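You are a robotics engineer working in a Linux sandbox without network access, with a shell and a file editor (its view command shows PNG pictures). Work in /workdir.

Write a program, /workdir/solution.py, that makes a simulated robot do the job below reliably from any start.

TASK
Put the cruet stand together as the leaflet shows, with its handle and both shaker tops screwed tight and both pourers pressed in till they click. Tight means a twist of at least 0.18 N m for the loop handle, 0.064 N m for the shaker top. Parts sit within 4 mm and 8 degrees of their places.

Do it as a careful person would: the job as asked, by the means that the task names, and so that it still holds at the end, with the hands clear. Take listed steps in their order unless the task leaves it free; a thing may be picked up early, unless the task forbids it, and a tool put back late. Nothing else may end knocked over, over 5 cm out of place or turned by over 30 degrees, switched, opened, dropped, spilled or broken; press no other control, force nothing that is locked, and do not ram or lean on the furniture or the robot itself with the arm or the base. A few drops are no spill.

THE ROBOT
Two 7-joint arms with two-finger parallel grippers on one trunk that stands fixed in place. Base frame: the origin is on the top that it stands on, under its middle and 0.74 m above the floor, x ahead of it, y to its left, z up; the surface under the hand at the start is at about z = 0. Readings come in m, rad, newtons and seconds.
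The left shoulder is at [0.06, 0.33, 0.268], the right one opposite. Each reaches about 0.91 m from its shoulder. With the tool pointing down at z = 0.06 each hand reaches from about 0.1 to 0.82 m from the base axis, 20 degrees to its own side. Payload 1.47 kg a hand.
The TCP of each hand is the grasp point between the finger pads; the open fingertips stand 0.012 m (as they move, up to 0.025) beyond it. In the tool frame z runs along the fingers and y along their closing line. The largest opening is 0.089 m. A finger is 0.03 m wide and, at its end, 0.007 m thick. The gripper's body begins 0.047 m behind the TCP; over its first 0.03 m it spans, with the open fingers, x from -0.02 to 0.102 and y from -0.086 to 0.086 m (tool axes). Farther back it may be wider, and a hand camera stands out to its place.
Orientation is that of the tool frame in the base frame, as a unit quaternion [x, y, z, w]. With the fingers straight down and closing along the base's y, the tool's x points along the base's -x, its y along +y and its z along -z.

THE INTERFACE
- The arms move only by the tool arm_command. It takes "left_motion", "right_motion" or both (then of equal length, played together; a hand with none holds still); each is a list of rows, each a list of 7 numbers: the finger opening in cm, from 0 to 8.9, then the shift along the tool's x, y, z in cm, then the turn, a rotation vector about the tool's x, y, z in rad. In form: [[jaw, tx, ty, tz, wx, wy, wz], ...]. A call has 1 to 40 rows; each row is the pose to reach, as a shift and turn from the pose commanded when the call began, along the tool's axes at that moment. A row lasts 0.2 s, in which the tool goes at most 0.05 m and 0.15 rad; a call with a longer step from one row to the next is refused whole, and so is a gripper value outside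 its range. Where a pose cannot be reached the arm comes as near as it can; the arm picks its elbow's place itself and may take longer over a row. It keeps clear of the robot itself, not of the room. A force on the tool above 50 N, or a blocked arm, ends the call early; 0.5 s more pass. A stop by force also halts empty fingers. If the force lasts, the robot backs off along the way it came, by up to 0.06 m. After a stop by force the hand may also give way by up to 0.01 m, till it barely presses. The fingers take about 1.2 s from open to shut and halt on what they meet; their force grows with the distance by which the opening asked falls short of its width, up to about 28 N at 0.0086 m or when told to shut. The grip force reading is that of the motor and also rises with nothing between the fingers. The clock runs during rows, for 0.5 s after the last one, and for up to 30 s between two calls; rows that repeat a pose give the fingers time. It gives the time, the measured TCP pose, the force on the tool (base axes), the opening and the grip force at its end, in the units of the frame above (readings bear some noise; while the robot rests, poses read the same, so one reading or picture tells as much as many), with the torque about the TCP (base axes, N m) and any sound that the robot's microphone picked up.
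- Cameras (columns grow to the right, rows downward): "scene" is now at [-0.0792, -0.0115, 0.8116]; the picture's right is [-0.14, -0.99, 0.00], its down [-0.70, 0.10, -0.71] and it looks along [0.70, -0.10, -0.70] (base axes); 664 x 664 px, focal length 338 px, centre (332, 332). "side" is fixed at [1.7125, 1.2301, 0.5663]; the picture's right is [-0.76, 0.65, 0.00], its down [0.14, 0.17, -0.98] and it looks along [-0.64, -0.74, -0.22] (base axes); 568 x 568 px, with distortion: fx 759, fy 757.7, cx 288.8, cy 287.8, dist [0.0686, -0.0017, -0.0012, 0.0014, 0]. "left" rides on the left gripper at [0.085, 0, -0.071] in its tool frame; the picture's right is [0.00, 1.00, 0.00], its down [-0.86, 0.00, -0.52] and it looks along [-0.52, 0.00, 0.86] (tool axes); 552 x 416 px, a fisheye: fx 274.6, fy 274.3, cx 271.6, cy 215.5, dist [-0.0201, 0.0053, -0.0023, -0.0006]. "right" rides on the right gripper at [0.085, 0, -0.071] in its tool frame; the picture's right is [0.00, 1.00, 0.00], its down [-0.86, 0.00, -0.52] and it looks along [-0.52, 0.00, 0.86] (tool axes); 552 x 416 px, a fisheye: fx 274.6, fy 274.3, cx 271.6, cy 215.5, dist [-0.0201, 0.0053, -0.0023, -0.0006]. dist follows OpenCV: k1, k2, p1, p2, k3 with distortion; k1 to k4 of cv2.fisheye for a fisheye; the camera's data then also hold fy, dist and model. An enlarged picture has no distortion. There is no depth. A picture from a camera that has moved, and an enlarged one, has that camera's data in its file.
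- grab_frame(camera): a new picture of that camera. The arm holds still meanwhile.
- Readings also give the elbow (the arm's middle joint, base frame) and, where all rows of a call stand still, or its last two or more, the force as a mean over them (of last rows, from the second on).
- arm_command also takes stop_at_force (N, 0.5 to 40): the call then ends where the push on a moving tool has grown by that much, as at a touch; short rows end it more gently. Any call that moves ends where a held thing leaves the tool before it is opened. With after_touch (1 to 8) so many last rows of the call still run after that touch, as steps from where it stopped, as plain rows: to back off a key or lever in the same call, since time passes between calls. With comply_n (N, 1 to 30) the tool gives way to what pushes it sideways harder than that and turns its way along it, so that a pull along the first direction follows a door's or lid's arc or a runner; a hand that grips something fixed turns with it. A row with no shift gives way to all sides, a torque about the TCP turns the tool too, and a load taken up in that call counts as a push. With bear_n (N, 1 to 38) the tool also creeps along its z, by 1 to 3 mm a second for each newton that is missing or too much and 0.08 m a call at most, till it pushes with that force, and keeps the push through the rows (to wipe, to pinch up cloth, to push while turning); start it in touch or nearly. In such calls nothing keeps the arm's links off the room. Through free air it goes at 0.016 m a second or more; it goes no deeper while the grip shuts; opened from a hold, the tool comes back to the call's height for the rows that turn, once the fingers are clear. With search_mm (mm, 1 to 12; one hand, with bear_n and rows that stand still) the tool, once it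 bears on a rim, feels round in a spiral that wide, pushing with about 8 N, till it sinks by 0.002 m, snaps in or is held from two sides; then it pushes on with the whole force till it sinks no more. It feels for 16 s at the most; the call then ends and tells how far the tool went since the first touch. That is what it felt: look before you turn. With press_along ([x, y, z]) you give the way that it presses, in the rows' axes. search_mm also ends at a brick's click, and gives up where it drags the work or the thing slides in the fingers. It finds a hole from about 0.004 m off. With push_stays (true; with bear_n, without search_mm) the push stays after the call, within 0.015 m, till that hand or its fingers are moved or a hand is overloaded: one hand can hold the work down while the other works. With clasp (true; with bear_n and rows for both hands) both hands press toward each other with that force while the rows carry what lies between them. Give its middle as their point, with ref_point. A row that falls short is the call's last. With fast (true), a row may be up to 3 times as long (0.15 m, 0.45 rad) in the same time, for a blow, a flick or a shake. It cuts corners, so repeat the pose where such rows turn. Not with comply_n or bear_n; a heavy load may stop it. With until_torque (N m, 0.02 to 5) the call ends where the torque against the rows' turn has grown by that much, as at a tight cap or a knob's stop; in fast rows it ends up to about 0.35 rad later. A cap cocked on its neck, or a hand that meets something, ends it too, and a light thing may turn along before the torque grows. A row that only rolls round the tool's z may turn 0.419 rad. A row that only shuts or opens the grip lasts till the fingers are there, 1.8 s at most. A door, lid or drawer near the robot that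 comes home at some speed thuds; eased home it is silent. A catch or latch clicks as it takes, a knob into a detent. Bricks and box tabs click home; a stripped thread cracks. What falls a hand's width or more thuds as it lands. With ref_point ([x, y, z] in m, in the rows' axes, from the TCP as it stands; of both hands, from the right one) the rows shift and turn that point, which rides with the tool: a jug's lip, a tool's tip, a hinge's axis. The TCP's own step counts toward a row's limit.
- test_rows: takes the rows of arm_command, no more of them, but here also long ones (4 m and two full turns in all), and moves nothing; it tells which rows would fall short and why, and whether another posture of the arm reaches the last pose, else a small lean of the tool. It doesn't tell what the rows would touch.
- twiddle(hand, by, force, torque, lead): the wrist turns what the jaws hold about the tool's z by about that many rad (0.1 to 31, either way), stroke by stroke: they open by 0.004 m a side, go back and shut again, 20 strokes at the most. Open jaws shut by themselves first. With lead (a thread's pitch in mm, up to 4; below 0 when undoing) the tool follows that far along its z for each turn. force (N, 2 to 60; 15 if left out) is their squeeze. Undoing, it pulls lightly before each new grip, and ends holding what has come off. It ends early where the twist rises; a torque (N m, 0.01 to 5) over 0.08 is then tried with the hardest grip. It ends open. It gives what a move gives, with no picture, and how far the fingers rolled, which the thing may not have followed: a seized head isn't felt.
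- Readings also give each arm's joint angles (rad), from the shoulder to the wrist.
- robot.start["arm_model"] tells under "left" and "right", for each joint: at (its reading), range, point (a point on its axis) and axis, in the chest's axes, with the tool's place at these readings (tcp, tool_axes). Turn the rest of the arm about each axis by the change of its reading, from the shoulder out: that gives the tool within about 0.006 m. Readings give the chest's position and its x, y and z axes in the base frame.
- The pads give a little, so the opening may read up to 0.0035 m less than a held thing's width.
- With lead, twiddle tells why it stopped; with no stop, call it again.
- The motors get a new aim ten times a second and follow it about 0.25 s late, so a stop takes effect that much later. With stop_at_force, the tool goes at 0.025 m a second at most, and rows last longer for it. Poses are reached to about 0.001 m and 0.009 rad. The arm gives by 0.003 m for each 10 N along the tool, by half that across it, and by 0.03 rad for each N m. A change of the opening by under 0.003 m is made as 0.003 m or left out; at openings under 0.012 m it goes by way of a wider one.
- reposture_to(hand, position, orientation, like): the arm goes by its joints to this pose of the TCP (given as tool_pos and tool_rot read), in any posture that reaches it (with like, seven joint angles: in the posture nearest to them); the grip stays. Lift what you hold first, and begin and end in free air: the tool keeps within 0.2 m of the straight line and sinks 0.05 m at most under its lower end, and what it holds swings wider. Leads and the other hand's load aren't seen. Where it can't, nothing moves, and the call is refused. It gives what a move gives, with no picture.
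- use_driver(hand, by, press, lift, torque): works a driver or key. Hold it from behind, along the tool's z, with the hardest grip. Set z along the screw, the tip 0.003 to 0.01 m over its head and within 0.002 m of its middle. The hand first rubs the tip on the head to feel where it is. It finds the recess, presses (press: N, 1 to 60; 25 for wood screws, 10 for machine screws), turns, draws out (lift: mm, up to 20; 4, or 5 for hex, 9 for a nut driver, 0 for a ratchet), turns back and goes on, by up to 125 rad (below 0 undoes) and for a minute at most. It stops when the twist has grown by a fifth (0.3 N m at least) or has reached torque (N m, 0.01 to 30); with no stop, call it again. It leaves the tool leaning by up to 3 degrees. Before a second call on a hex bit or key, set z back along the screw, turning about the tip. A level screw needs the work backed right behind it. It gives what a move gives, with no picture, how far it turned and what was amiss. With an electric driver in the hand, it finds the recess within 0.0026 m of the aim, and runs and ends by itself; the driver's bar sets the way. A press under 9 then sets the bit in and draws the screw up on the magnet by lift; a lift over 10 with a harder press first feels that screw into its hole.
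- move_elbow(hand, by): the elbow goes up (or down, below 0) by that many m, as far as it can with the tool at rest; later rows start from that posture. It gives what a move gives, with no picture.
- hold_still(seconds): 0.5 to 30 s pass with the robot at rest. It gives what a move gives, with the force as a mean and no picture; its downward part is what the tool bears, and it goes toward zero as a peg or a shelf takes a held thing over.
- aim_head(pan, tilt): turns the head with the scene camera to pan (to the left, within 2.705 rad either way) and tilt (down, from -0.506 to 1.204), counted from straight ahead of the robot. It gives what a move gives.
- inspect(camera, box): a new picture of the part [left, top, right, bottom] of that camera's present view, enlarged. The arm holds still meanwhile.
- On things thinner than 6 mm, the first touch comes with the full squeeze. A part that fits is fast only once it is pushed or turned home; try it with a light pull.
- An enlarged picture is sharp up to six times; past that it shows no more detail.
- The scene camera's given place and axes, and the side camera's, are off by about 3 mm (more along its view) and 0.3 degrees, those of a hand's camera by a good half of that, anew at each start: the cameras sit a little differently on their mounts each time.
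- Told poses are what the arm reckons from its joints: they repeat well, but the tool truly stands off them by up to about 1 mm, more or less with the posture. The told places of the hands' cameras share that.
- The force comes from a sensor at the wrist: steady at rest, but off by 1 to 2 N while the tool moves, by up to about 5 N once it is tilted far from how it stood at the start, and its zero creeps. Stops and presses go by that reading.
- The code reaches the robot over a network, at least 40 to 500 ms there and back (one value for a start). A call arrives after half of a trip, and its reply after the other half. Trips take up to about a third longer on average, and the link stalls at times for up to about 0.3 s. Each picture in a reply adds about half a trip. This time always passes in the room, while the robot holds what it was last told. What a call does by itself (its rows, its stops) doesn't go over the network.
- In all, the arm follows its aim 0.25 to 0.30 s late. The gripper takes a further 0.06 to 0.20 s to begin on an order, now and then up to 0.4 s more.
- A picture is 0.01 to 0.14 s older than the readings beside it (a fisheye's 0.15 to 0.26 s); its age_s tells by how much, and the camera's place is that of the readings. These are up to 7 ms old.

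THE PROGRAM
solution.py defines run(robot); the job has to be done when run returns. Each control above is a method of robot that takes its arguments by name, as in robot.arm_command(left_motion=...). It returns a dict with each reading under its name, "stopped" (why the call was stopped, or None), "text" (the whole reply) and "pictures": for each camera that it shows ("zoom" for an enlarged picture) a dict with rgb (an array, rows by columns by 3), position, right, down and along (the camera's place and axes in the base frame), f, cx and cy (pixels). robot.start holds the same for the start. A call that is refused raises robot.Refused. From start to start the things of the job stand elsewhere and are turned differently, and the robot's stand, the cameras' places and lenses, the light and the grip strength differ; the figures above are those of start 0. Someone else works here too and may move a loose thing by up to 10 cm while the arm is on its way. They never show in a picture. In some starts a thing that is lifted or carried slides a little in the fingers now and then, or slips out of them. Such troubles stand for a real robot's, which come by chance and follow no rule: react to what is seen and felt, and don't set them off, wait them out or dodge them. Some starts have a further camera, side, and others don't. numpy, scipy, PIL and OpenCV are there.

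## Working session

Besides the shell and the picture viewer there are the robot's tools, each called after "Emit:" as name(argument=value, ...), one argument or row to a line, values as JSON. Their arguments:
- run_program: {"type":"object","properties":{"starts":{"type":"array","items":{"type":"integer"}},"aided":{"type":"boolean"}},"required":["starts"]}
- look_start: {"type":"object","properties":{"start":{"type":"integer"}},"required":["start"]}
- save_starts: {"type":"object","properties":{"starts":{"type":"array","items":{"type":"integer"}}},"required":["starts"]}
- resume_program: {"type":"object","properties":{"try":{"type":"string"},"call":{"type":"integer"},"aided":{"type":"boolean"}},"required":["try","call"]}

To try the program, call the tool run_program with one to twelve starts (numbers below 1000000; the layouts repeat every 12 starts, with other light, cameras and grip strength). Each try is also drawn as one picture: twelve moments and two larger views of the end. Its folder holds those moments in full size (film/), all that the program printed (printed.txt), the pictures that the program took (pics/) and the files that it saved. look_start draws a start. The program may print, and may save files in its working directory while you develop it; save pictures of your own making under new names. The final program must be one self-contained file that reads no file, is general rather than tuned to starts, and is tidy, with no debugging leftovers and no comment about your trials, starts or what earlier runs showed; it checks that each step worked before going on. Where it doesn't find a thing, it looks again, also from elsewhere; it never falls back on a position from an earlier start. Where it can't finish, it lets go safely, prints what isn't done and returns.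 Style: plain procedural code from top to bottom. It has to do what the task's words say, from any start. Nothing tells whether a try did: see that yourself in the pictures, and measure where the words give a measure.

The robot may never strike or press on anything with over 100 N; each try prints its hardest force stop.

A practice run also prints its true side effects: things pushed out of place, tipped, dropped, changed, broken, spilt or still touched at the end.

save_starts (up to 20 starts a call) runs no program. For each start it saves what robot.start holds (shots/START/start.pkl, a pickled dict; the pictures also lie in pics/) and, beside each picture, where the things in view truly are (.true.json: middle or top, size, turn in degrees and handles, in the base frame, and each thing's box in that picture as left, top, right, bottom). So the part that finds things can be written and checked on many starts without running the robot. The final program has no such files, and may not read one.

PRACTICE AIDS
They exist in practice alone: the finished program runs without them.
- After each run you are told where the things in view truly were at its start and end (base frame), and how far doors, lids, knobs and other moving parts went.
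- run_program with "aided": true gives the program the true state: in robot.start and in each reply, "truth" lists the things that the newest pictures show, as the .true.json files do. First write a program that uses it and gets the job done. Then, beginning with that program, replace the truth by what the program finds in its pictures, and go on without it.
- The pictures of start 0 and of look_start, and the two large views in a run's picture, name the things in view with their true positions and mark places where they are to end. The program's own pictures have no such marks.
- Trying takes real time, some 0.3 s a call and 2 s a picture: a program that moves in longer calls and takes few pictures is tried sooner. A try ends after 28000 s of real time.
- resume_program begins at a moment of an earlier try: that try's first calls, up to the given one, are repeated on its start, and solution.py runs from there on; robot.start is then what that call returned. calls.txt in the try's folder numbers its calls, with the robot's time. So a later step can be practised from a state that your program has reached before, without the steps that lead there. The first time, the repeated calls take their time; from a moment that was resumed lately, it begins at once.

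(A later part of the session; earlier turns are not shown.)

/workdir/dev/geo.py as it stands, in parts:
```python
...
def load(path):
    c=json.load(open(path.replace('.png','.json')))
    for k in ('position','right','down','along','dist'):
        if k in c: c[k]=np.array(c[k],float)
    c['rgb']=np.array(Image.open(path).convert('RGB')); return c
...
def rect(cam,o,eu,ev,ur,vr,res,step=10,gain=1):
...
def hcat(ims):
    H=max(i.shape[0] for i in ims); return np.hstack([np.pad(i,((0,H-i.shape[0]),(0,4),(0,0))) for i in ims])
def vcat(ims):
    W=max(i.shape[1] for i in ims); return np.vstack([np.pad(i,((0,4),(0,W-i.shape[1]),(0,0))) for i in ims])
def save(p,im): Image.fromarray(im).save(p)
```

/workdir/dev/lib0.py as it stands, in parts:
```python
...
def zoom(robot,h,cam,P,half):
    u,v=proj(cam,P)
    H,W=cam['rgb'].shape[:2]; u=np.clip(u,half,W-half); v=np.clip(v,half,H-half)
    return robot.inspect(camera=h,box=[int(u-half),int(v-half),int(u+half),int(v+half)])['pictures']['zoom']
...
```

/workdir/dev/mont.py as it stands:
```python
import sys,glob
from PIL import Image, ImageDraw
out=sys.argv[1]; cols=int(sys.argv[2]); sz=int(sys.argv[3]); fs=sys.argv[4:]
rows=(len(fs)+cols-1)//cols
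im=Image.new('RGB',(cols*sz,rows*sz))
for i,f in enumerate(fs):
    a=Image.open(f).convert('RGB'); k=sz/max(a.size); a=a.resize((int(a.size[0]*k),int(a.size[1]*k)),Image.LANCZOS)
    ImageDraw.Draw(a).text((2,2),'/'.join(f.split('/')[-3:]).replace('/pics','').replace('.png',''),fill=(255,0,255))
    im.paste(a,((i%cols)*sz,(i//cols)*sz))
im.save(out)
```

Emit:
run_program(
  starts=[0,1,2,3,4,5,6,7,8,9,10,11],
  aided=true,
)

```text
start 0: the program ran to its end; ended at 25 s after 34 calls; force stops 0; side effects: none; picture: runs/005_start0/film.png
truly, at the start (base frame, m): cruet stand dish middle [0.567, -0.191, 0.044], turned -154.0 degrees; ring carrier middle [0.497, -0.463, 0.038], turned 78.0 degrees; oil cruet middle [0.66, -0.443, 0.059], turned 78.0 degrees; vinegar cruet middle [0.447, 0.105, 0.059], turned 90.0 degrees; salt shaker middle [0.547, 0.105, 0.035], turned 90.0 degrees; pepper shaker middle [0.642, -0.521, 0.035], turned 78.0 degrees; toothpick holder middle [0.637, 0.1, 0.038], turned 90.0 degrees; loop handle middle [0.568, -0.581, 0.052], turned 78.0 degrees; pourer middle [0.484, 0.172, 0.016], turned -130.0 degrees; pourer middle [0.447, 0.282, 0.016], turned -134.0 degrees; shaker top middle [0.542, 0.334, 0.009], turned -163.0 degrees; shaker top middle [0.647, 0.332, 0.009], turned 12.0 degrees; right cruet tray middle [0.547, 0.175, 0.008], turned 90.0 degrees; cruet leaflet middle [0.222, -0.08, 0.133], turned 88.0 degrees; red staff t-shirt middle [0.513, 0.487, 0.044], its own corners (two of the hem, then the upper outer ends) [[0.521, 0.392, 0.005], [0.494, 0.497, 0.002], [0.642, 0.406, 0.012], [0.453, 0.417, 0.001]], the middle of its top edge [0.545, 0.597, 0.005], 12% lying open
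truly, at the end (base frame, m): cruet stand dish middle [0.567, -0.191, 0.044], turned -154.0 degrees; ring carrier middle [0.497, -0.463, 0.038], turned 78.0 degrees; oil cruet middle [0.66, -0.443, 0.059], turned 78.0 degrees; vinegar cruet middle [0.447, 0.105, 0.059], turned 90.0 degrees; salt shaker middle [0.547, 0.105, 0.035], turned 90.0 degrees; pepper shaker middle [0.642, -0.521, 0.035], turned 78.0 degrees; toothpick holder middle [0.637, 0.1, 0.038], turned 90.0 degrees; loop handle middle [0.568, -0.581, 0.052], turned 78.0 degrees; pourer middle [0.484, 0.172, 0.016], turned -130.0 degrees; pourer middle [0.447, 0.282, 0.016], turned -134.0 degrees; shaker top middle [0.542, 0.334, 0.009], turned -163.0 degrees; shaker top middle [0.647, 0.332, 0.009], turned 12.0 degrees; cruet leaflet middle [0.222, -0.08, 0.133], turned 88.0 degrees; red staff t-shirt middle [0.513, 0.487, 0.044], its own corners (two of the hem, then the upper outer ends) [[0.521, 0.392, 0.005], [0.494, 0.497, 0.002], [0.642, 0.406, 0.012], [0.453, 0.417, 0.001]], the middle of its top edge [0.545, 0.597, 0.005], 12% lying open
2.7 left [0.6001, 0.4, 0.4197] [0.539, 0.527, -1.131, 1.026, 0.492, 1.84, -2.899] [0.2281, 0.2849, 0.5101] None
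3.7 left [0.6003, 0.3999, 0.4206] [0.534, 0.529, -1.129, 1.019, 0.494, 1.843, -2.89] [0.228, 0.2858, 0.5099] None
4.7 left [0.599, 0.3998, 0.4195] [0.546, 0.524, -1.134, 1.035, 0.487, 1.836, -2.89] [0.2262, 0.2849, 0.5109] None
0.0889 [-0.316, 0.949, 0.0, -0.001]
6.4 left [0.6006, 0.4011, 0.4201] [0.531, 0.531, -1.126, 1.019, 0.492, 1.841, -2.89] [0.2289, 0.2859, 0.5091] None
7.3 left [0.5993, 0.3998, 0.42] [0.543, 0.522, -1.129, 1.03, 0.487, 1.836, -2.889] [0.226, 0.285, 0.5111] None
0.04 [-0.316, 0.949, 0.0, 0.0]
8.5 left [0.6004, 0.3998, 0.4197] [0.536, 0.527, -1.126, 1.023, 0.49, 1.84, -2.889] [0.2281, 0.2859, 0.5099] None
9.5 left [0.6004, 0.3998, 0.4197] [0.536, 0.527, -1.126, 1.023, 0.49, 1.84, -2.889] [0.2281, 0.2859, 0.5099] None
0.0319 [-0.316, 0.949, 0.0, 0.0]
10.7 left [0.5992, 0.3997, 0.4208] [0.538, 0.524, -1.126, 1.025, 0.485, 1.84, -2.897] [0.2271, 0.2858, 0.511] None
11.7 left [0.6005, 0.4008, 0.4197] [0.532, 0.527, -1.124, 1.021, 0.489, 1.84, -2.889] [0.2281, 0.2861, 0.5099] None
0.024 [-0.317, 0.949, 0.0, 0.0]
12.8 left [0.6003, 0.3996, 0.4196] [0.536, 0.525, -1.124, 1.025, 0.487, 1.838, -2.887] [0.227, 0.2858, 0.5099] None
13.8 left [0.5991, 0.3998, 0.4207] [0.538, 0.522, -1.124, 1.026, 0.485, 1.84, -2.896] [0.2269, 0.2858, 0.5109] None
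0.0084 [-0.312, 0.95, 0.0, 0.0]
17.2 left [0.6008, 0.4004, 0.4196] [0.602, 0.66, -1.405, 1.005, 0.695, 1.915, -1.412] [0.2429, 0.2671, 0.4941] None
18.2 left [0.5996, 0.3999, 0.4199] [0.6, 0.654, -1.401, 1.009, 0.695, 1.916, -1.421] [0.242, 0.2681, 0.495] None
0.0323 [0.893, -0.451, 0.001, 0.002]
19.9 left [0.6005, 0.3995, 0.4205] [0.6, 0.656, -1.401, 1.002, 0.691, 1.916, -1.412] [0.242, 0.2681, 0.495] None
20.8 left [0.5996, 0.4008, 0.4196] [0.609, 0.653, -1.405, 1.014, 0.688, 1.909, -1.415] [0.2412, 0.2667, 0.495] None
0.0889 [0.894, -0.448, 0.0, -0.001]
24.2 left [0.5999, 0.3999, 0.4199] [0.609, 0.778, -1.62, 0.99, 0.883, 2.004, 0.086] [0.2571, 0.256, 0.4779] None
25.2 left [0.5999, 0.3999, 0.42] [0.609, 0.778, -1.62, 0.99, 0.883, 2.004, 0.086] [0.2568, 0.257, 0.4788] None
0.0319 [0.949, 0.317, 0.0, 0.001]

start 1: the program ran to its end; ended at 1 s after 1 calls; force stops 0; side effects: none; picture: runs/005_start1/film.png
truly, at the start (base frame, m): cruet stand dish middle [0.516, 0.138, 0.044], turned 177.0 degrees; ring carrier middle [0.425, -0.17, 0.038], turned 99.0 degrees; oil cruet middle [0.569, -0.092, 0.059], turned 99.0 degrees; vinegar cruet middle [0.411, 0.348, 0.059], turned 90.0 degrees; salt shaker middle [0.511, 0.349, 0.035], turned 90.0 degrees; pepper shaker middle [0.581, -0.171, 0.035], turned 99.0 degrees; toothpick holder middle [0.601, 0.344, 0.038], turned 90.0 degrees; loop handle middle [0.533, -0.254, 0.052], turned 99.0 degrees; pourer middle [0.417, 0.42, 0.016], turned 71.0 degrees; pourer middle [0.606, 0.579, 0.012], turned 175.0 degrees; shaker top middle [0.495, 0.446, 0.013], turned 137.0 degrees; shaker top middle [0.565, 0.394, 0.013], turned 75.0 degrees; cruet leaflet middle [0.169, 0.005, 0.133], turned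 89.0 degrees; left cruet tray middle [0.482, -0.181, 0.01], turned 99.0 degrees; right cruet tray middle [0.511, 0.419, 0.008], turned 90.0 degrees
truly, at the end (base frame, m): cruet stand dish middle [0.516, 0.138, 0.044], turned 177.0 degrees; ring carrier middle [0.425, -0.17, 0.038], turned 99.0 degrees; oil cruet middle [0.569, -0.092, 0.059], turned 99.0 degrees; vinegar cruet middle [0.411, 0.348, 0.059], turned 90.0 degrees; salt shaker middle [0.511, 0.349, 0.035], turned 90.0 degrees; pepper shaker middle [0.581, -0.171, 0.035], turned 99.0 degrees; toothpick holder middle [0.601, 0.344, 0.038], turned 90.0 degrees; loop handle middle [0.533, -0.254, 0.052], turned 99.0 degrees; pourer middle [0.417, 0.42, 0.016], turned 71.0 degrees; pourer middle [0.606, 0.579, 0.012], turned 175.0 degrees; shaker top middle [0.495, 0.446, 0.013], turned 137.0 degrees; shaker top middle [0.565, 0.394, 0.013], turned 75.0 degrees; cruet leaflet middle [0.169, 0.005, 0.133], turned 89.0 degrees; left cruet tray middle [0.482, -0.181, 0.01], turned 99.0 degrees; right cruet tray middle [0.511, 0.419, 0.008], turned 90.0 degrees

start 2: the program ran to its end; ended at 0 s after 1 calls; force stops 0; side effects: none; picture: runs/005_start2/film.png
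truly, at the start (base frame, m): cruet stand dish middle [0.638, -0.126, 0.044], turned -172.0 degrees; ring carrier middle [0.466, -0.446, 0.038], turned 86.0 degrees; oil cruet middle [0.624, -0.401, 0.059], turned 86.0 degrees; vinegar cruet middle [0.447, 0.105, 0.059], turned 90.0 degrees; salt shaker middle [0.547, 0.105, 0.035], turned 90.0 degrees; pepper shaker middle [0.619, -0.481, 0.035], turned 86.0 degrees; toothpick holder middle [0.637, 0.1, 0.038], turned 90.0 degrees; loop handle middle [0.554, -0.552, 0.052], turned 86.0 degrees; pourer middle [0.598, 0.222, 0.016], turned -60.0 degrees; pourer middle [0.594, 0.294, 0.017], turned -76.0 degrees; shaker top middle [0.491, 0.182, 0.013], turned -74.0 degrees; shaker top middle [0.505, 0.341, 0.009], turned 60.0 degrees; cruet leaflet middle [0.223, -0.061, 0.133], turned 90.0 degrees; right cruet tray middle [0.547, 0.175, 0.008], turned 90.0 degrees; red staff t-shirt middle [0.513, 0.487, 0.044], its own corners (two of the hem, then the upper outer ends) [[0.521, 0.392, 0.005], [0.494, 0.497, 0.002], [0.642, 0.406, 0.012], [0.453, 0.417, 0.001]], the middle of its top edge [0.545, 0.597, 0.005], 12% lying open
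truly, at the end (base frame, m): cruet stand dish middle [0.638, -0.126, 0.044], turned -172.0 degrees; ring carrier middle [0.466, -0.446, 0.038], turned 86.0 degrees; oil cruet middle [0.624, -0.401, 0.059], turned 86.0 degrees; vinegar cruet middle [0.447, 0.105, 0.059], turned 90.0 degrees; salt shaker middle [0.547, 0.105, 0.035], turned 90.0 degrees; pepper shaker middle [0.619, -0.481, 0.035], turned 86.0 degrees; toothpick holder middle [0.637, 0.1, 0.038], turned 90.0 degrees; loop handle middle [0.554, -0.552, 0.052], turned 86.0 degrees; pourer middle [0.598, 0.222, 0.016], turned -60.0 degrees; pourer middle [0.594, 0.294, 0.017], turned -76.0 degrees; shaker top middle [0.491, 0.182, 0.013], turned -74.0 degrees; shaker top middle [0.505, 0.341, 0.009], turned 60.0 degrees; cruet leaflet middle [0.223, -0.061, 0.133], turned 90.0 degrees; right cruet tray middle [0.547, 0.175, 0.008], turned 90.0 degrees; red staff t-shirt middle [0.513, 0.487, 0.044], its own corners (two of the hem, then the upper outer ends) [[0.521, 0.392, 0.005], [0.494, 0.497, 0.002], [0.642, 0.406, 0.012], [0.453, 0.417, 0.001]], the middle of its top edge [0.545, 0.597, 0.005], 12% lying open

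start 3: the program ran to its end; ended at 0 s after 1 calls; force stops 0; side effects: none; picture: runs/005_start3/film.png
truly, at the start (base frame, m): cruet stand dish middle [0.522, -0.132, 0.044], turned 4.0 degrees; ring carrier middle [0.448, -0.5, 0.038], turned 91.0 degrees; oil cruet middle [0.601, -0.443, 0.059], turned 91.0 degrees; vinegar cruet middle [0.447, 0.105, 0.059], turned 90.0 degrees; salt shaker middle [0.547, 0.105, 0.035], turned 90.0 degrees; pepper shaker middle [0.602, -0.523, 0.035], turned 91.0 degrees; toothpick holder middle [0.637, 0.1, 0.038], turned 90.0 degrees; loop handle middle [0.543, -0.599, 0.052], turned 91.0 degrees; pourer middle [0.543, 0.19, 0.016], turned -87.0 degrees; pourer middle [0.451, 0.175, 0.016], turned 150.0 degrees; shaker top middle [0.599, 0.204, 0.013], turned -80.0 degrees; shaker top middle [0.484, 0.338, 0.009], turned -84.0 degrees; cruet leaflet middle [0.227, -0.126, 0.133], turned 88.0 degrees; right cruet tray middle [0.547, 0.175, 0.008], turned 90.0 degrees
truly, at the end (base frame, m): cruet stand dish middle [0.522, -0.132, 0.044], turned 4.0 degrees; ring carrier middle [0.448, -0.5, 0.038], turned 91.0 degrees; oil cruet middle [0.601, -0.443, 0.059], turned 91.0 degrees; vinegar cruet middle [0.447, 0.105, 0.059], turned 90.0 degrees; salt shaker middle [0.547, 0.105, 0.035], turned 90.0 degrees; pepper shaker middle [0.602, -0.523, 0.035], turned 91.0 degrees; toothpick holder middle [0.637, 0.1, 0.038], turned 90.0 degrees; loop handle middle [0.543, -0.599, 0.052], turned 91.0 degrees; pourer middle [0.543, 0.19, 0.016], turned -87.0 degrees; pourer middle [0.451, 0.175, 0.016], turned 150.0 degrees; shaker top middle [0.599, 0.204, 0.013], turned -80.0 degrees; shaker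 top middle [0.484, 0.338, 0.009], turned -84.0 degrees; cruet leaflet middle [0.227, -0.126, 0.133], turned 88.0 degrees; right cruet tray middle [0.547, 0.175, 0.008], turned 90.0 degrees

start 4: the program ran to its end; ended at 0 s after 1 calls; force stops 0; side effects: none; picture: runs/005_start4/film.png
truly, at the start (base frame, m): cruet stand dish middle [0.627, -0.084, 0.044], turned -78.0 degrees; ring carrier middle [0.467, -0.416, 0.038], turned 93.0 degrees; oil cruet middle [0.619, -0.353, 0.059], turned 93.0 degrees; vinegar cruet middle [0.447, 0.105, 0.059], turned 90.0 degrees; salt shaker middle [0.547, 0.105, 0.035], turned 90.0 degrees; pepper shaker middle [0.623, -0.433, 0.035], turned 93.0 degrees; toothpick holder middle [0.637, 0.1, 0.038], turned 90.0 degrees; loop handle middle [0.566, -0.511, 0.052], turned 93.0 degrees; pourer middle [0.485, 0.283, 0.016], turned -39.0 degrees; pourer middle [0.657, 0.176, 0.016], turned 58.0 degrees; shaker top middle [0.591, 0.345, 0.009], turned -152.0 degrees; shaker top middle [0.556, 0.157, 0.013], turned -49.0 degrees; cruet leaflet middle [0.219, -0.264, 0.133], turned 91.0 degrees; right cruet tray middle [0.547, 0.175, 0.008], turned 90.0 degrees
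truly, at the end (base frame, m): cruet stand dish middle [0.627, -0.084, 0.044], turned -78.0 degrees; ring carrier middle [0.467, -0.416, 0.038], turned 93.0 degrees; oil cruet middle [0.619, -0.353, 0.059], turned 93.0 degrees; vinegar cruet middle [0.447, 0.105, 0.059], turned 90.0 degrees; salt shaker middle [0.547, 0.105, 0.035], turned 90.0 degrees; pepper shaker middle [0.623, -0.433, 0.035], turned 93.0 degrees; toothpick holder middle [0.637, 0.1, 0.038], turned 90.0 degrees; loop handle middle [0.566, -0.511, 0.052], turned 93.0 degrees; pourer middle [0.485, 0.283, 0.016], turned -39.0 degrees; pourer middle [0.657, 0.176, 0.016], turned 58.0 degrees; shaker top middle [0.591, 0.345, 0.009], turned -152.0 degrees; shaker top middle [0.556, 0.157, 0.013], turned -49.0 degrees; cruet leaflet middle [0.219, -0.264, 0.133], turned 91.0 degrees; right cruet tray middle [0.547, 0.175, 0.008], turned 90.0 degrees

start 5: the program ran to its end; ended at 0 s after 1 calls; force stops 0; side effects: none; picture: runs/005_start5/film.png
truly, at the start (base frame, m): cruet stand dish middle [0.586, -0.139, 0.044], turned 12.0 degrees; ring carrier middle [0.47, -0.462, 0.038], turned 98.0 degrees; oil cruet middle [0.616, -0.387, 0.059], turned 98.0 degrees; vinegar cruet middle [0.468, 0.095, 0.059], turned 96.0 degrees; salt shaker middle [0.567, 0.106, 0.035], turned 96.0 degrees; pepper shaker middle [0.627, -0.466, 0.035], turned 98.0 degrees; toothpick holder middle [0.657, 0.111, 0.038], turned 96.0 degrees; loop handle middle [0.577, -0.548, 0.052], turned 98.0 degrees; pourer middle [0.673, 0.288, 0.016], turned -13.0 degrees; pourer middle [0.584, 0.257, 0.016], turned -43.0 degrees; shaker top middle [0.468, 0.194, 0.013], turned 83.0 degrees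; shaker top middle [0.56, 0.185, 0.013], turned 75.0 degrees; cruet leaflet middle [0.223, -0.038, 0.133], turned 86.0 degrees; right cruet tray middle [0.56, 0.176, 0.008], turned 96.0 degrees; red staff t-shirt middle [0.513, 0.487, 0.044], its own corners (two of the hem, then the upper outer ends) [[0.521, 0.392, 0.005], [0.494, 0.497, 0.002], [0.642, 0.406, 0.012], [0.453, 0.417, 0.001]], the middle of its top edge [0.545, 0.597, 0.005], 12% lying open; left cruet tray middle [0.527, -0.474, 0.01], turned 98.0 degrees
truly, at the end (base frame, m): cruet stand dish middle [0.586, -0.139, 0.044], turned 12.0 degrees; ring carrier middle [0.47, -0.462, 0.038], turned 98.0 degrees; oil cruet middle [0.616, -0.387, 0.059], turned 98.0 degrees; vinegar cruet middle [0.468, 0.095, 0.059], turned 96.0 degrees; salt shaker middle [0.567, 0.106, 0.035], turned 96.0 degrees; pepper shaker middle [0.627, -0.466, 0.035], turned 98.0 degrees; toothpick holder middle [0.657, 0.111, 0.038], turned 96.0 degrees; loop handle middle [0.577, -0.548, 0.052], turned 98.0 degrees; pourer middle [0.673, 0.288, 0.016], turned -13.0 degrees; pourer middle [0.584, 0.257, 0.016], turned -43.0 degrees; shaker top middle [0.468, 0.194, 0.013], turned 83.0 degrees; shaker top middle [0.56, 0.185, 0.013], turned 75.0 degrees; cruet leaflet middle [0.223, -0.038, 0.133], turned 86.0 degrees; right cruet tray middle [0.56, 0.176, 0.008], turned 96.0 degrees; red staff t-shirt middle [0.513, 0.487, 0.044], its own corners (two of the hem, then the upper outer ends) [[0.521, 0.392, 0.005], [0.494, 0.497, 0.002], [0.642, 0.406, 0.012], [0.453, 0.417, 0.001]], the middle of its top edge [0.545, 0.597, 0.005], 12% lying open; left cruet tray middle [0.527, -0.474, 0.01], turned 98.0 degrees

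start 6: the program ran to its end; ended at 0 s after 1 calls; force stops 0; side effects: none; picture: runs/005_start6/film.png
truly, at the start (base frame, m): cruet stand dish middle [0.563, -0.036, 0.044], turned 49.0 degrees; ring carrier middle [0.437, -0.322, 0.038], turned 81.0 degrees; oil cruet middle [0.598, -0.292, 0.059], turned 81.0 degrees; vinegar cruet middle [0.389, 0.264, 0.059], turned 89.0 degrees; salt shaker middle [0.489, 0.261, 0.035], turned 89.0 degrees; pepper shaker middle [0.585, -0.371, 0.035], turned 81.0 degrees; toothpick holder middle [0.579, 0.254, 0.038], turned 89.0 degrees; loop handle middle [0.514, -0.436, 0.052], turned 81.0 degrees; pourer middle [0.445, 0.474, 0.015], turned 97.0 degrees; pourer middle [0.391, 0.329, 0.016], turned -118.0 degrees; shaker top middle [0.607, 0.337, 0.013], turned -64.0 degrees; shaker top middle [0.481, 0.35, 0.013], turned 137.0 degrees; cruet leaflet middle [0.169, 0.002, 0.133], turned 87.0 degrees; right cruet tray middle [0.491, 0.331, 0.008], turned 89.0 degrees; left cruet tray middle [0.487, -0.35, 0.01], turned 81.0 degrees
truly, at the end (base frame, m): cruet stand dish middle [0.563, -0.036, 0.044], turned 49.0 degrees; ring carrier middle [0.437, -0.322, 0.038], turned 81.0 degrees; oil cruet middle [0.598, -0.292, 0.059], turned 81.0 degrees; vinegar cruet middle [0.389, 0.264, 0.059], turned 89.0 degrees; salt shaker middle [0.489, 0.261, 0.035], turned 89.0 degrees; pepper shaker middle [0.585, -0.371, 0.035], turned 81.0 degrees; toothpick holder middle [0.579, 0.254, 0.038], turned 89.0 degrees; loop handle middle [0.514, -0.436, 0.052], turned 81.0 degrees; pourer middle [0.445, 0.474, 0.015], turned 97.0 degrees; pourer middle [0.391, 0.329, 0.016], turned -118.0 degrees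; shaker top middle [0.607, 0.337, 0.013], turned -64.0 degrees; shaker top middle [0.481, 0.35, 0.013], turned 137.0 degrees; cruet leaflet middle [0.169, 0.002, 0.133], turned 87.0 degrees; right cruet tray middle [0.491, 0.331, 0.008], turned 89.0 degrees; left cruet tray middle [0.487, -0.35, 0.01], turned 81.0 degrees

start 7: the program ran to its end; ended at 0 s after 1 calls; force stops 0; side effects: none; picture: runs/005_start7/film.png
truly, at the start (base frame, m): cruet stand dish middle [0.516, 0.134, 0.044], turned 83.0 degrees; ring carrier middle [0.42, -0.179, 0.038], turned 88.0 degrees; oil cruet middle [0.577, -0.13, 0.059], turned 88.0 degrees; vinegar cruet middle [0.397, 0.355, 0.059], turned 90.0 degrees; salt shaker middle [0.497, 0.355, 0.035], turned 90.0 degrees; pepper shaker middle [0.573, -0.21, 0.035], turned 88.0 degrees; toothpick holder middle [0.587, 0.35, 0.038], turned 90.0 degrees; loop handle middle [0.511, -0.283, 0.052], turned 88.0 degrees; pourer middle [0.411, 0.452, 0.016], turned -83.0 degrees; pourer middle [0.496, 0.588, 0.012], turned 29.0 degrees; shaker top middle [0.535, 0.417, 0.013], turned -179.0 degrees; shaker top middle [0.472, 0.435, 0.013], turned 14.0 degrees; cruet leaflet middle [0.176, -0.006, 0.133], turned 93.0 degrees; right cruet tray middle [0.497, 0.425, 0.008], turned 90.0 degrees; left cruet tray middle [0.474, -0.201, 0.01], turned 88.0 degrees
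truly, at the end (base frame, m): cruet stand dish middle [0.516, 0.134, 0.044], turned 83.0 degrees; ring carrier middle [0.42, -0.179, 0.038], turned 88.0 degrees; oil cruet middle [0.577, -0.13, 0.059], turned 88.0 degrees; vinegar cruet middle [0.397, 0.355, 0.059], turned 90.0 degrees; salt shaker middle [0.497, 0.355, 0.035], turned 90.0 degrees; pepper shaker middle [0.573, -0.21, 0.035], turned 88.0 degrees; toothpick holder middle [0.587, 0.35, 0.038], turned 90.0 degrees; loop handle middle [0.511, -0.283, 0.052], turned 88.0 degrees; pourer middle [0.411, 0.452, 0.016], turned -83.0 degrees; pourer middle [0.496, 0.588, 0.012], turned 29.0 degrees; shaker top middle [0.535, 0.417, 0.013], turned -179.0 degrees; shaker top middle [0.472, 0.435, 0.013], turned 14.0 degrees; cruet leaflet middle [0.176, -0.006, 0.133], turned 93.0 degrees; right cruet tray middle [0.497, 0.425, 0.008], turned 90.0 degrees; left cruet tray middle [0.474, -0.201, 0.01], turned 88.0 degrees

start 8: the program ran to its end; ended at 0 s after 1 calls; force stops 0; side effects: none; picture: runs/005_start8/film.png
truly, at the start (base frame, m): cruet stand dish middle [0.613, -0.135, 0.044], turned 176.0 degrees; ring carrier middle [0.492, -0.409, 0.038], turned 91.0 degrees; oil cruet middle [0.646, -0.353, 0.059], turned 91.0 degrees; vinegar cruet middle [0.447, 0.105, 0.059], turned 90.0 degrees; salt shaker middle [0.547, 0.105, 0.035], turned 90.0 degrees; pepper shaker middle [0.647, -0.433, 0.035], turned 91.0 degrees; toothpick holder middle [0.637, 0.1, 0.038], turned 90.0 degrees; loop handle middle [0.587, -0.508, 0.052], turned 91.0 degrees; pourer middle [0.629, 0.316, 0.015], turned 66.0 degrees; pourer middle [0.481, 0.153, 0.016], turned 159.0 degrees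; shaker top middle [0.584, 0.162, 0.013], turned 5.0 degrees; shaker top middle [0.553, 0.342, 0.009], turned 46.0 degrees; cruet leaflet middle [0.223, -0.028, 0.133], turned 100.0 degrees; right cruet tray middle [0.547, 0.175, 0.008], turned 90.0 degrees; red staff t-shirt middle [0.513, 0.487, 0.044], its own corners (two of the hem, then the upper outer ends) [[0.521, 0.392, 0.005], [0.494, 0.497, 0.002], [0.642, 0.406, 0.012], [0.453, 0.417, 0.001]], the middle of its top edge [0.545, 0.597, 0.005], 12% lying open
truly, at the end (base frame, m): cruet stand dish middle [0.613, -0.135, 0.044], turned 176.0 degrees; ring carrier middle [0.492, -0.409, 0.038], turned 91.0 degrees; oil cruet middle [0.646, -0.353, 0.059], turned 91.0 degrees; vinegar cruet middle [0.447, 0.105, 0.059], turned 90.0 degrees; salt shaker middle [0.547, 0.105, 0.035], turned 90.0 degrees; pepper shaker middle [0.647, -0.433, 0.035], turned 91.0 degrees; toothpick holder middle [0.637, 0.1, 0.038], turned 90.0 degrees; loop handle middle [0.587, -0.508, 0.052], turned 91.0 degrees; pourer middle [0.629, 0.316, 0.015], turned 66.0 degrees; pourer middle [0.481, 0.153, 0.016], turned 159.0 degrees; shaker top middle [0.584, 0.162, 0.013], turned 5.0 degrees; shaker top middle [0.553, 0.342, 0.009], turned 46.0 degrees; cruet leaflet middle [0.223, -0.028, 0.133], turned 100.0 degrees; right cruet tray middle [0.547, 0.175, 0.008], turned 90.0 degrees; red staff t-shirt middle [0.513, 0.487, 0.044], its own corners (two of the hem, then the upper outer ends) [[0.521, 0.392, 0.005], [0.494, 0.497, 0.002], [0.642, 0.406, 0.012], [0.453, 0.417, 0.001]], the middle of its top edge [0.545, 0.597, 0.005], 12% lying open

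start 9: the program ran to its end; ended at 0 s after 1 calls; force stops 0; side effects: none; picture: runs/005_start9/film.png
truly, at the start (base frame, m): cruet stand dish middle [0.589, -0.125, 0.044], turned -151.0 degrees; ring carrier middle [0.476, -0.408, 0.038], turned 87.0 degrees; oil cruet middle [0.633, -0.362, 0.059], turned 87.0 degrees; vinegar cruet middle [0.463, 0.099, 0.059], turned 90.0 degrees; salt shaker middle [0.563, 0.099, 0.035], turned 90.0 degrees; pepper shaker middle [0.629, -0.442, 0.035], turned 87.0 degrees; toothpick holder middle [0.653, 0.093, 0.038], turned 90.0 degrees; loop handle middle [0.565, -0.513, 0.052], turned 87.0 degrees; pourer middle [0.527, 0.221, 0.016], turned -136.0 degrees; pourer middle [0.449, 0.318, 0.014], turned 109.0 degrees; shaker top middle [0.624, 0.272, 0.013], turned 17.0 degrees; shaker top middle [0.58, 0.18, 0.013], turned 35.0 degrees; cruet leaflet middle [0.231, -0.037, 0.133], turned 98.0 degrees; right cruet tray middle [0.563, 0.169, 0.008], turned 90.0 degrees; left cruet tray middle [0.529, -0.431, 0.01], turned 87.0 degrees; red staff t-shirt middle [0.513, 0.487, 0.044], its own corners (two of the hem, then the upper outer ends) [[0.521, 0.392, 0.005], [0.494, 0.497, 0.002], [0.642, 0.406, 0.012], [0.453, 0.417, 0.001]], the middle of its top edge [0.545, 0.597, 0.005], 12% lying open
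truly, at the end (base frame, m): cruet stand dish middle [0.589, -0.125, 0.044], turned -151.0 degrees; ring carrier middle [0.476, -0.408, 0.038], turned 87.0 degrees; oil cruet middle [0.633, -0.362, 0.059], turned 87.0 degrees; vinegar cruet middle [0.463, 0.099, 0.059], turned 90.0 degrees; salt shaker middle [0.563, 0.099, 0.035], turned 90.0 degrees; pepper shaker middle [0.629, -0.442, 0.035], turned 87.0 degrees; toothpick holder middle [0.653, 0.093, 0.038], turned 90.0 degrees; loop handle middle [0.565, -0.513, 0.052], turned 87.0 degrees; pourer middle [0.527, 0.221, 0.016], turned -136.0 degrees; pourer middle [0.449, 0.318, 0.014], turned 109.0 degrees; shaker top middle [0.624, 0.272, 0.013], turned 17.0 degrees; shaker top middle [0.58, 0.18, 0.013], turned 35.0 degrees; cruet leaflet middle [0.231, -0.037, 0.133], turned 98.0 degrees; right cruet tray middle [0.563, 0.169, 0.008], turned 90.0 degrees; left cruet tray middle [0.529, -0.431, 0.01], turned 87.0 degrees; red staff t-shirt middle [0.513, 0.487, 0.044], its own corners (two of the hem, then the upper outer ends) [[0.521, 0.392, 0.005], [0.494, 0.497, 0.002], [0.642, 0.406, 0.012], [0.453, 0.417, 0.001]], the middle of its top edge [0.545, 0.597, 0.005], 12% lying open

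start 10: the program ran to its end; ended at 0 s after 1 calls; force stops 0; side effects: none; picture: runs/005_start10/film.png
truly, at the start (base frame, m): cruet stand dish middle [0.637, -0.096, 0.044], turned 179.0 degrees; ring carrier middle [0.498, -0.452, 0.038], turned 80.0 degrees; oil cruet middle [0.659, -0.424, 0.059], turned 80.0 degrees; vinegar cruet middle [0.456, 0.109, 0.059], turned 87.0 degrees; salt shaker middle [0.556, 0.104, 0.035], turned 87.0 degrees; pepper shaker middle [0.646, -0.503, 0.035], turned 80.0 degrees; toothpick holder middle [0.646, 0.095, 0.038], turned 87.0 degrees; loop handle middle [0.574, -0.566, 0.052], turned 80.0 degrees; pourer middle [0.459, 0.224, 0.016], turned -68.0 degrees; pourer middle [0.51, 0.162, 0.016], turned 151.0 degrees; shaker top middle [0.583, 0.154, 0.013], turned 40.0 degrees; shaker top middle [0.664, 0.19, 0.013], turned 177.0 degrees; cruet leaflet middle [0.232, -0.117, 0.133], turned 92.0 degrees; right cruet tray middle [0.56, 0.174, 0.008], turned 87.0 degrees; red staff t-shirt middle [0.513, 0.487, 0.044], its own corners (two of the hem, then the upper outer ends) [[0.521, 0.392, 0.005], [0.494, 0.497, 0.002], [0.642, 0.406, 0.012], [0.453, 0.417, 0.001]], the middle of its top edge [0.545, 0.597, 0.005], 12% lying open
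truly, at the end (base frame, m): cruet stand dish middle [0.637, -0.096, 0.044], turned 179.0 degrees; ring carrier middle [0.498, -0.452, 0.038], turned 80.0 degrees; oil cruet middle [0.659, -0.424, 0.059], turned 80.0 degrees; vinegar cruet middle [0.456, 0.109, 0.059], turned 87.0 degrees; salt shaker middle [0.556, 0.104, 0.035], turned 87.0 degrees; pepper shaker middle [0.646, -0.503, 0.035], turned 80.0 degrees; toothpick holder middle [0.646, 0.095, 0.038], turned 87.0 degrees; loop handle middle [0.574, -0.566, 0.052], turned 80.0 degrees; pourer middle [0.459, 0.224, 0.016], turned -68.0 degrees; pourer middle [0.51, 0.162, 0.016], turned 151.0 degrees; shaker top middle [0.583, 0.154, 0.013], turned 40.0 degrees; shaker top middle [0.664, 0.19, 0.013], turned 177.0 degrees; cruet leaflet middle [0.232, -0.117, 0.133], turned 92.0 degrees; right cruet tray middle [0.56, 0.174, 0.008], turned 87.0 degrees; red staff t-shirt middle [0.513, 0.487, 0.044], its own corners (two of the hem, then the upper outer ends) [[0.521, 0.392, 0.005], [0.494, 0.497, 0.002], [0.642, 0.406, 0.012], [0.453, 0.417, 0.001]], the middle of its top edge [0.545, 0.597, 0.005], 12% lying open

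start 11: the program ran to its end; ended at 0 s after 1 calls; force stops 0; side effects: none; picture: runs/005_start11/film.png
truly, at the start (base frame, m): cruet stand dish middle [0.524, -0.066, 0.044], turned 64.0 degrees; ring carrier middle [0.431, -0.323, 0.038], turned 92.0 degrees; oil cruet middle [0.583, -0.263, 0.059], turned 92.0 degrees; vinegar cruet middle [0.397, 0.255, 0.059], turned 90.0 degrees; salt shaker middle [0.497, 0.255, 0.035], turned 90.0 degrees; pepper shaker middle [0.586, -0.343, 0.035], turned 92.0 degrees; toothpick holder middle [0.587, 0.25, 0.038], turned 90.0 degrees; loop handle middle [0.528, -0.42, 0.052], turned 92.0 degrees; pourer middle [0.514, 0.468, 0.014], turned 93.0 degrees; pourer middle [0.441, 0.425, 0.016], turned -75.0 degrees; shaker top middle [0.478, 0.334, 0.013], turned 153.0 degrees; shaker top middle [0.401, 0.365, 0.013], turned -43.0 degrees; cruet leaflet middle [0.164, 0.015, 0.133], turned 88.0 degrees; right cruet tray middle [0.497, 0.325, 0.008], turned 90.0 degrees
truly, at the end (base frame, m): cruet stand dish middle [0.524, -0.066, 0.044], turned 64.0 degrees; ring carrier middle [0.431, -0.323, 0.038], turned 92.0 degrees; oil cruet middle [0.583, -0.263, 0.059], turned 92.0 degrees; vinegar cruet middle [0.397, 0.255, 0.059], turned 90.0 degrees; salt shaker middle [0.497, 0.255, 0.035], turned 90.0 degrees; pepper shaker middle [0.586, -0.343, 0.035], turned 92.0 degrees; toothpick holder middle [0.587, 0.25, 0.038], turned 90.0 degrees; loop handle middle [0.528, -0.42, 0.052], turned 92.0 degrees; pourer middle [0.514, 0.468, 0.014], turned 93.0 degrees; pourer middle [0.441, 0.425, 0.016], turned -75.0 degrees; shaker top middle [0.478, 0.334, 0.013], turned 153.0 degrees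; shaker top middle [0.401, 0.365, 0.013], turned -43.0 degrees; cruet leaflet middle [0.164, 0.015, 0.133], turned 88.0 degrees; right cruet tray middle [0.497, 0.325, 0.008], turned 90.0 degrees
```

```bash
cd /workdir; python3 dev/mont.py /tmp/m2.png 4 360 $(for s in 0 1 2 3 4 5 6 7 8 9 10 11; do echo runs/005_start$s/pics/001_zoom.png; done); cd dev; python3 - <<'EOF'
from geo import *
import glob
fs=sorted(glob.glob('../runs/005_start0/pics/*zoom.png'))[1:]
ims=[]
for f in [fs[i] for i in (0,2,4,5)]:
    c=load(f); o=np.array([0.6,0.4,0.42+0.0035]); d=o-c['position']; d[2]=0; d/=np.linalg.norm(d)
    ims.append(rect(c,o,[d[1],-d[0],0],[0,0,1],(-110,110),(-35,165),0.3))
save('/tmp/m.png',vcat([hcat(ims[:2]),hcat(ims[2:])]))
EOF
```

```text
(no output)
```

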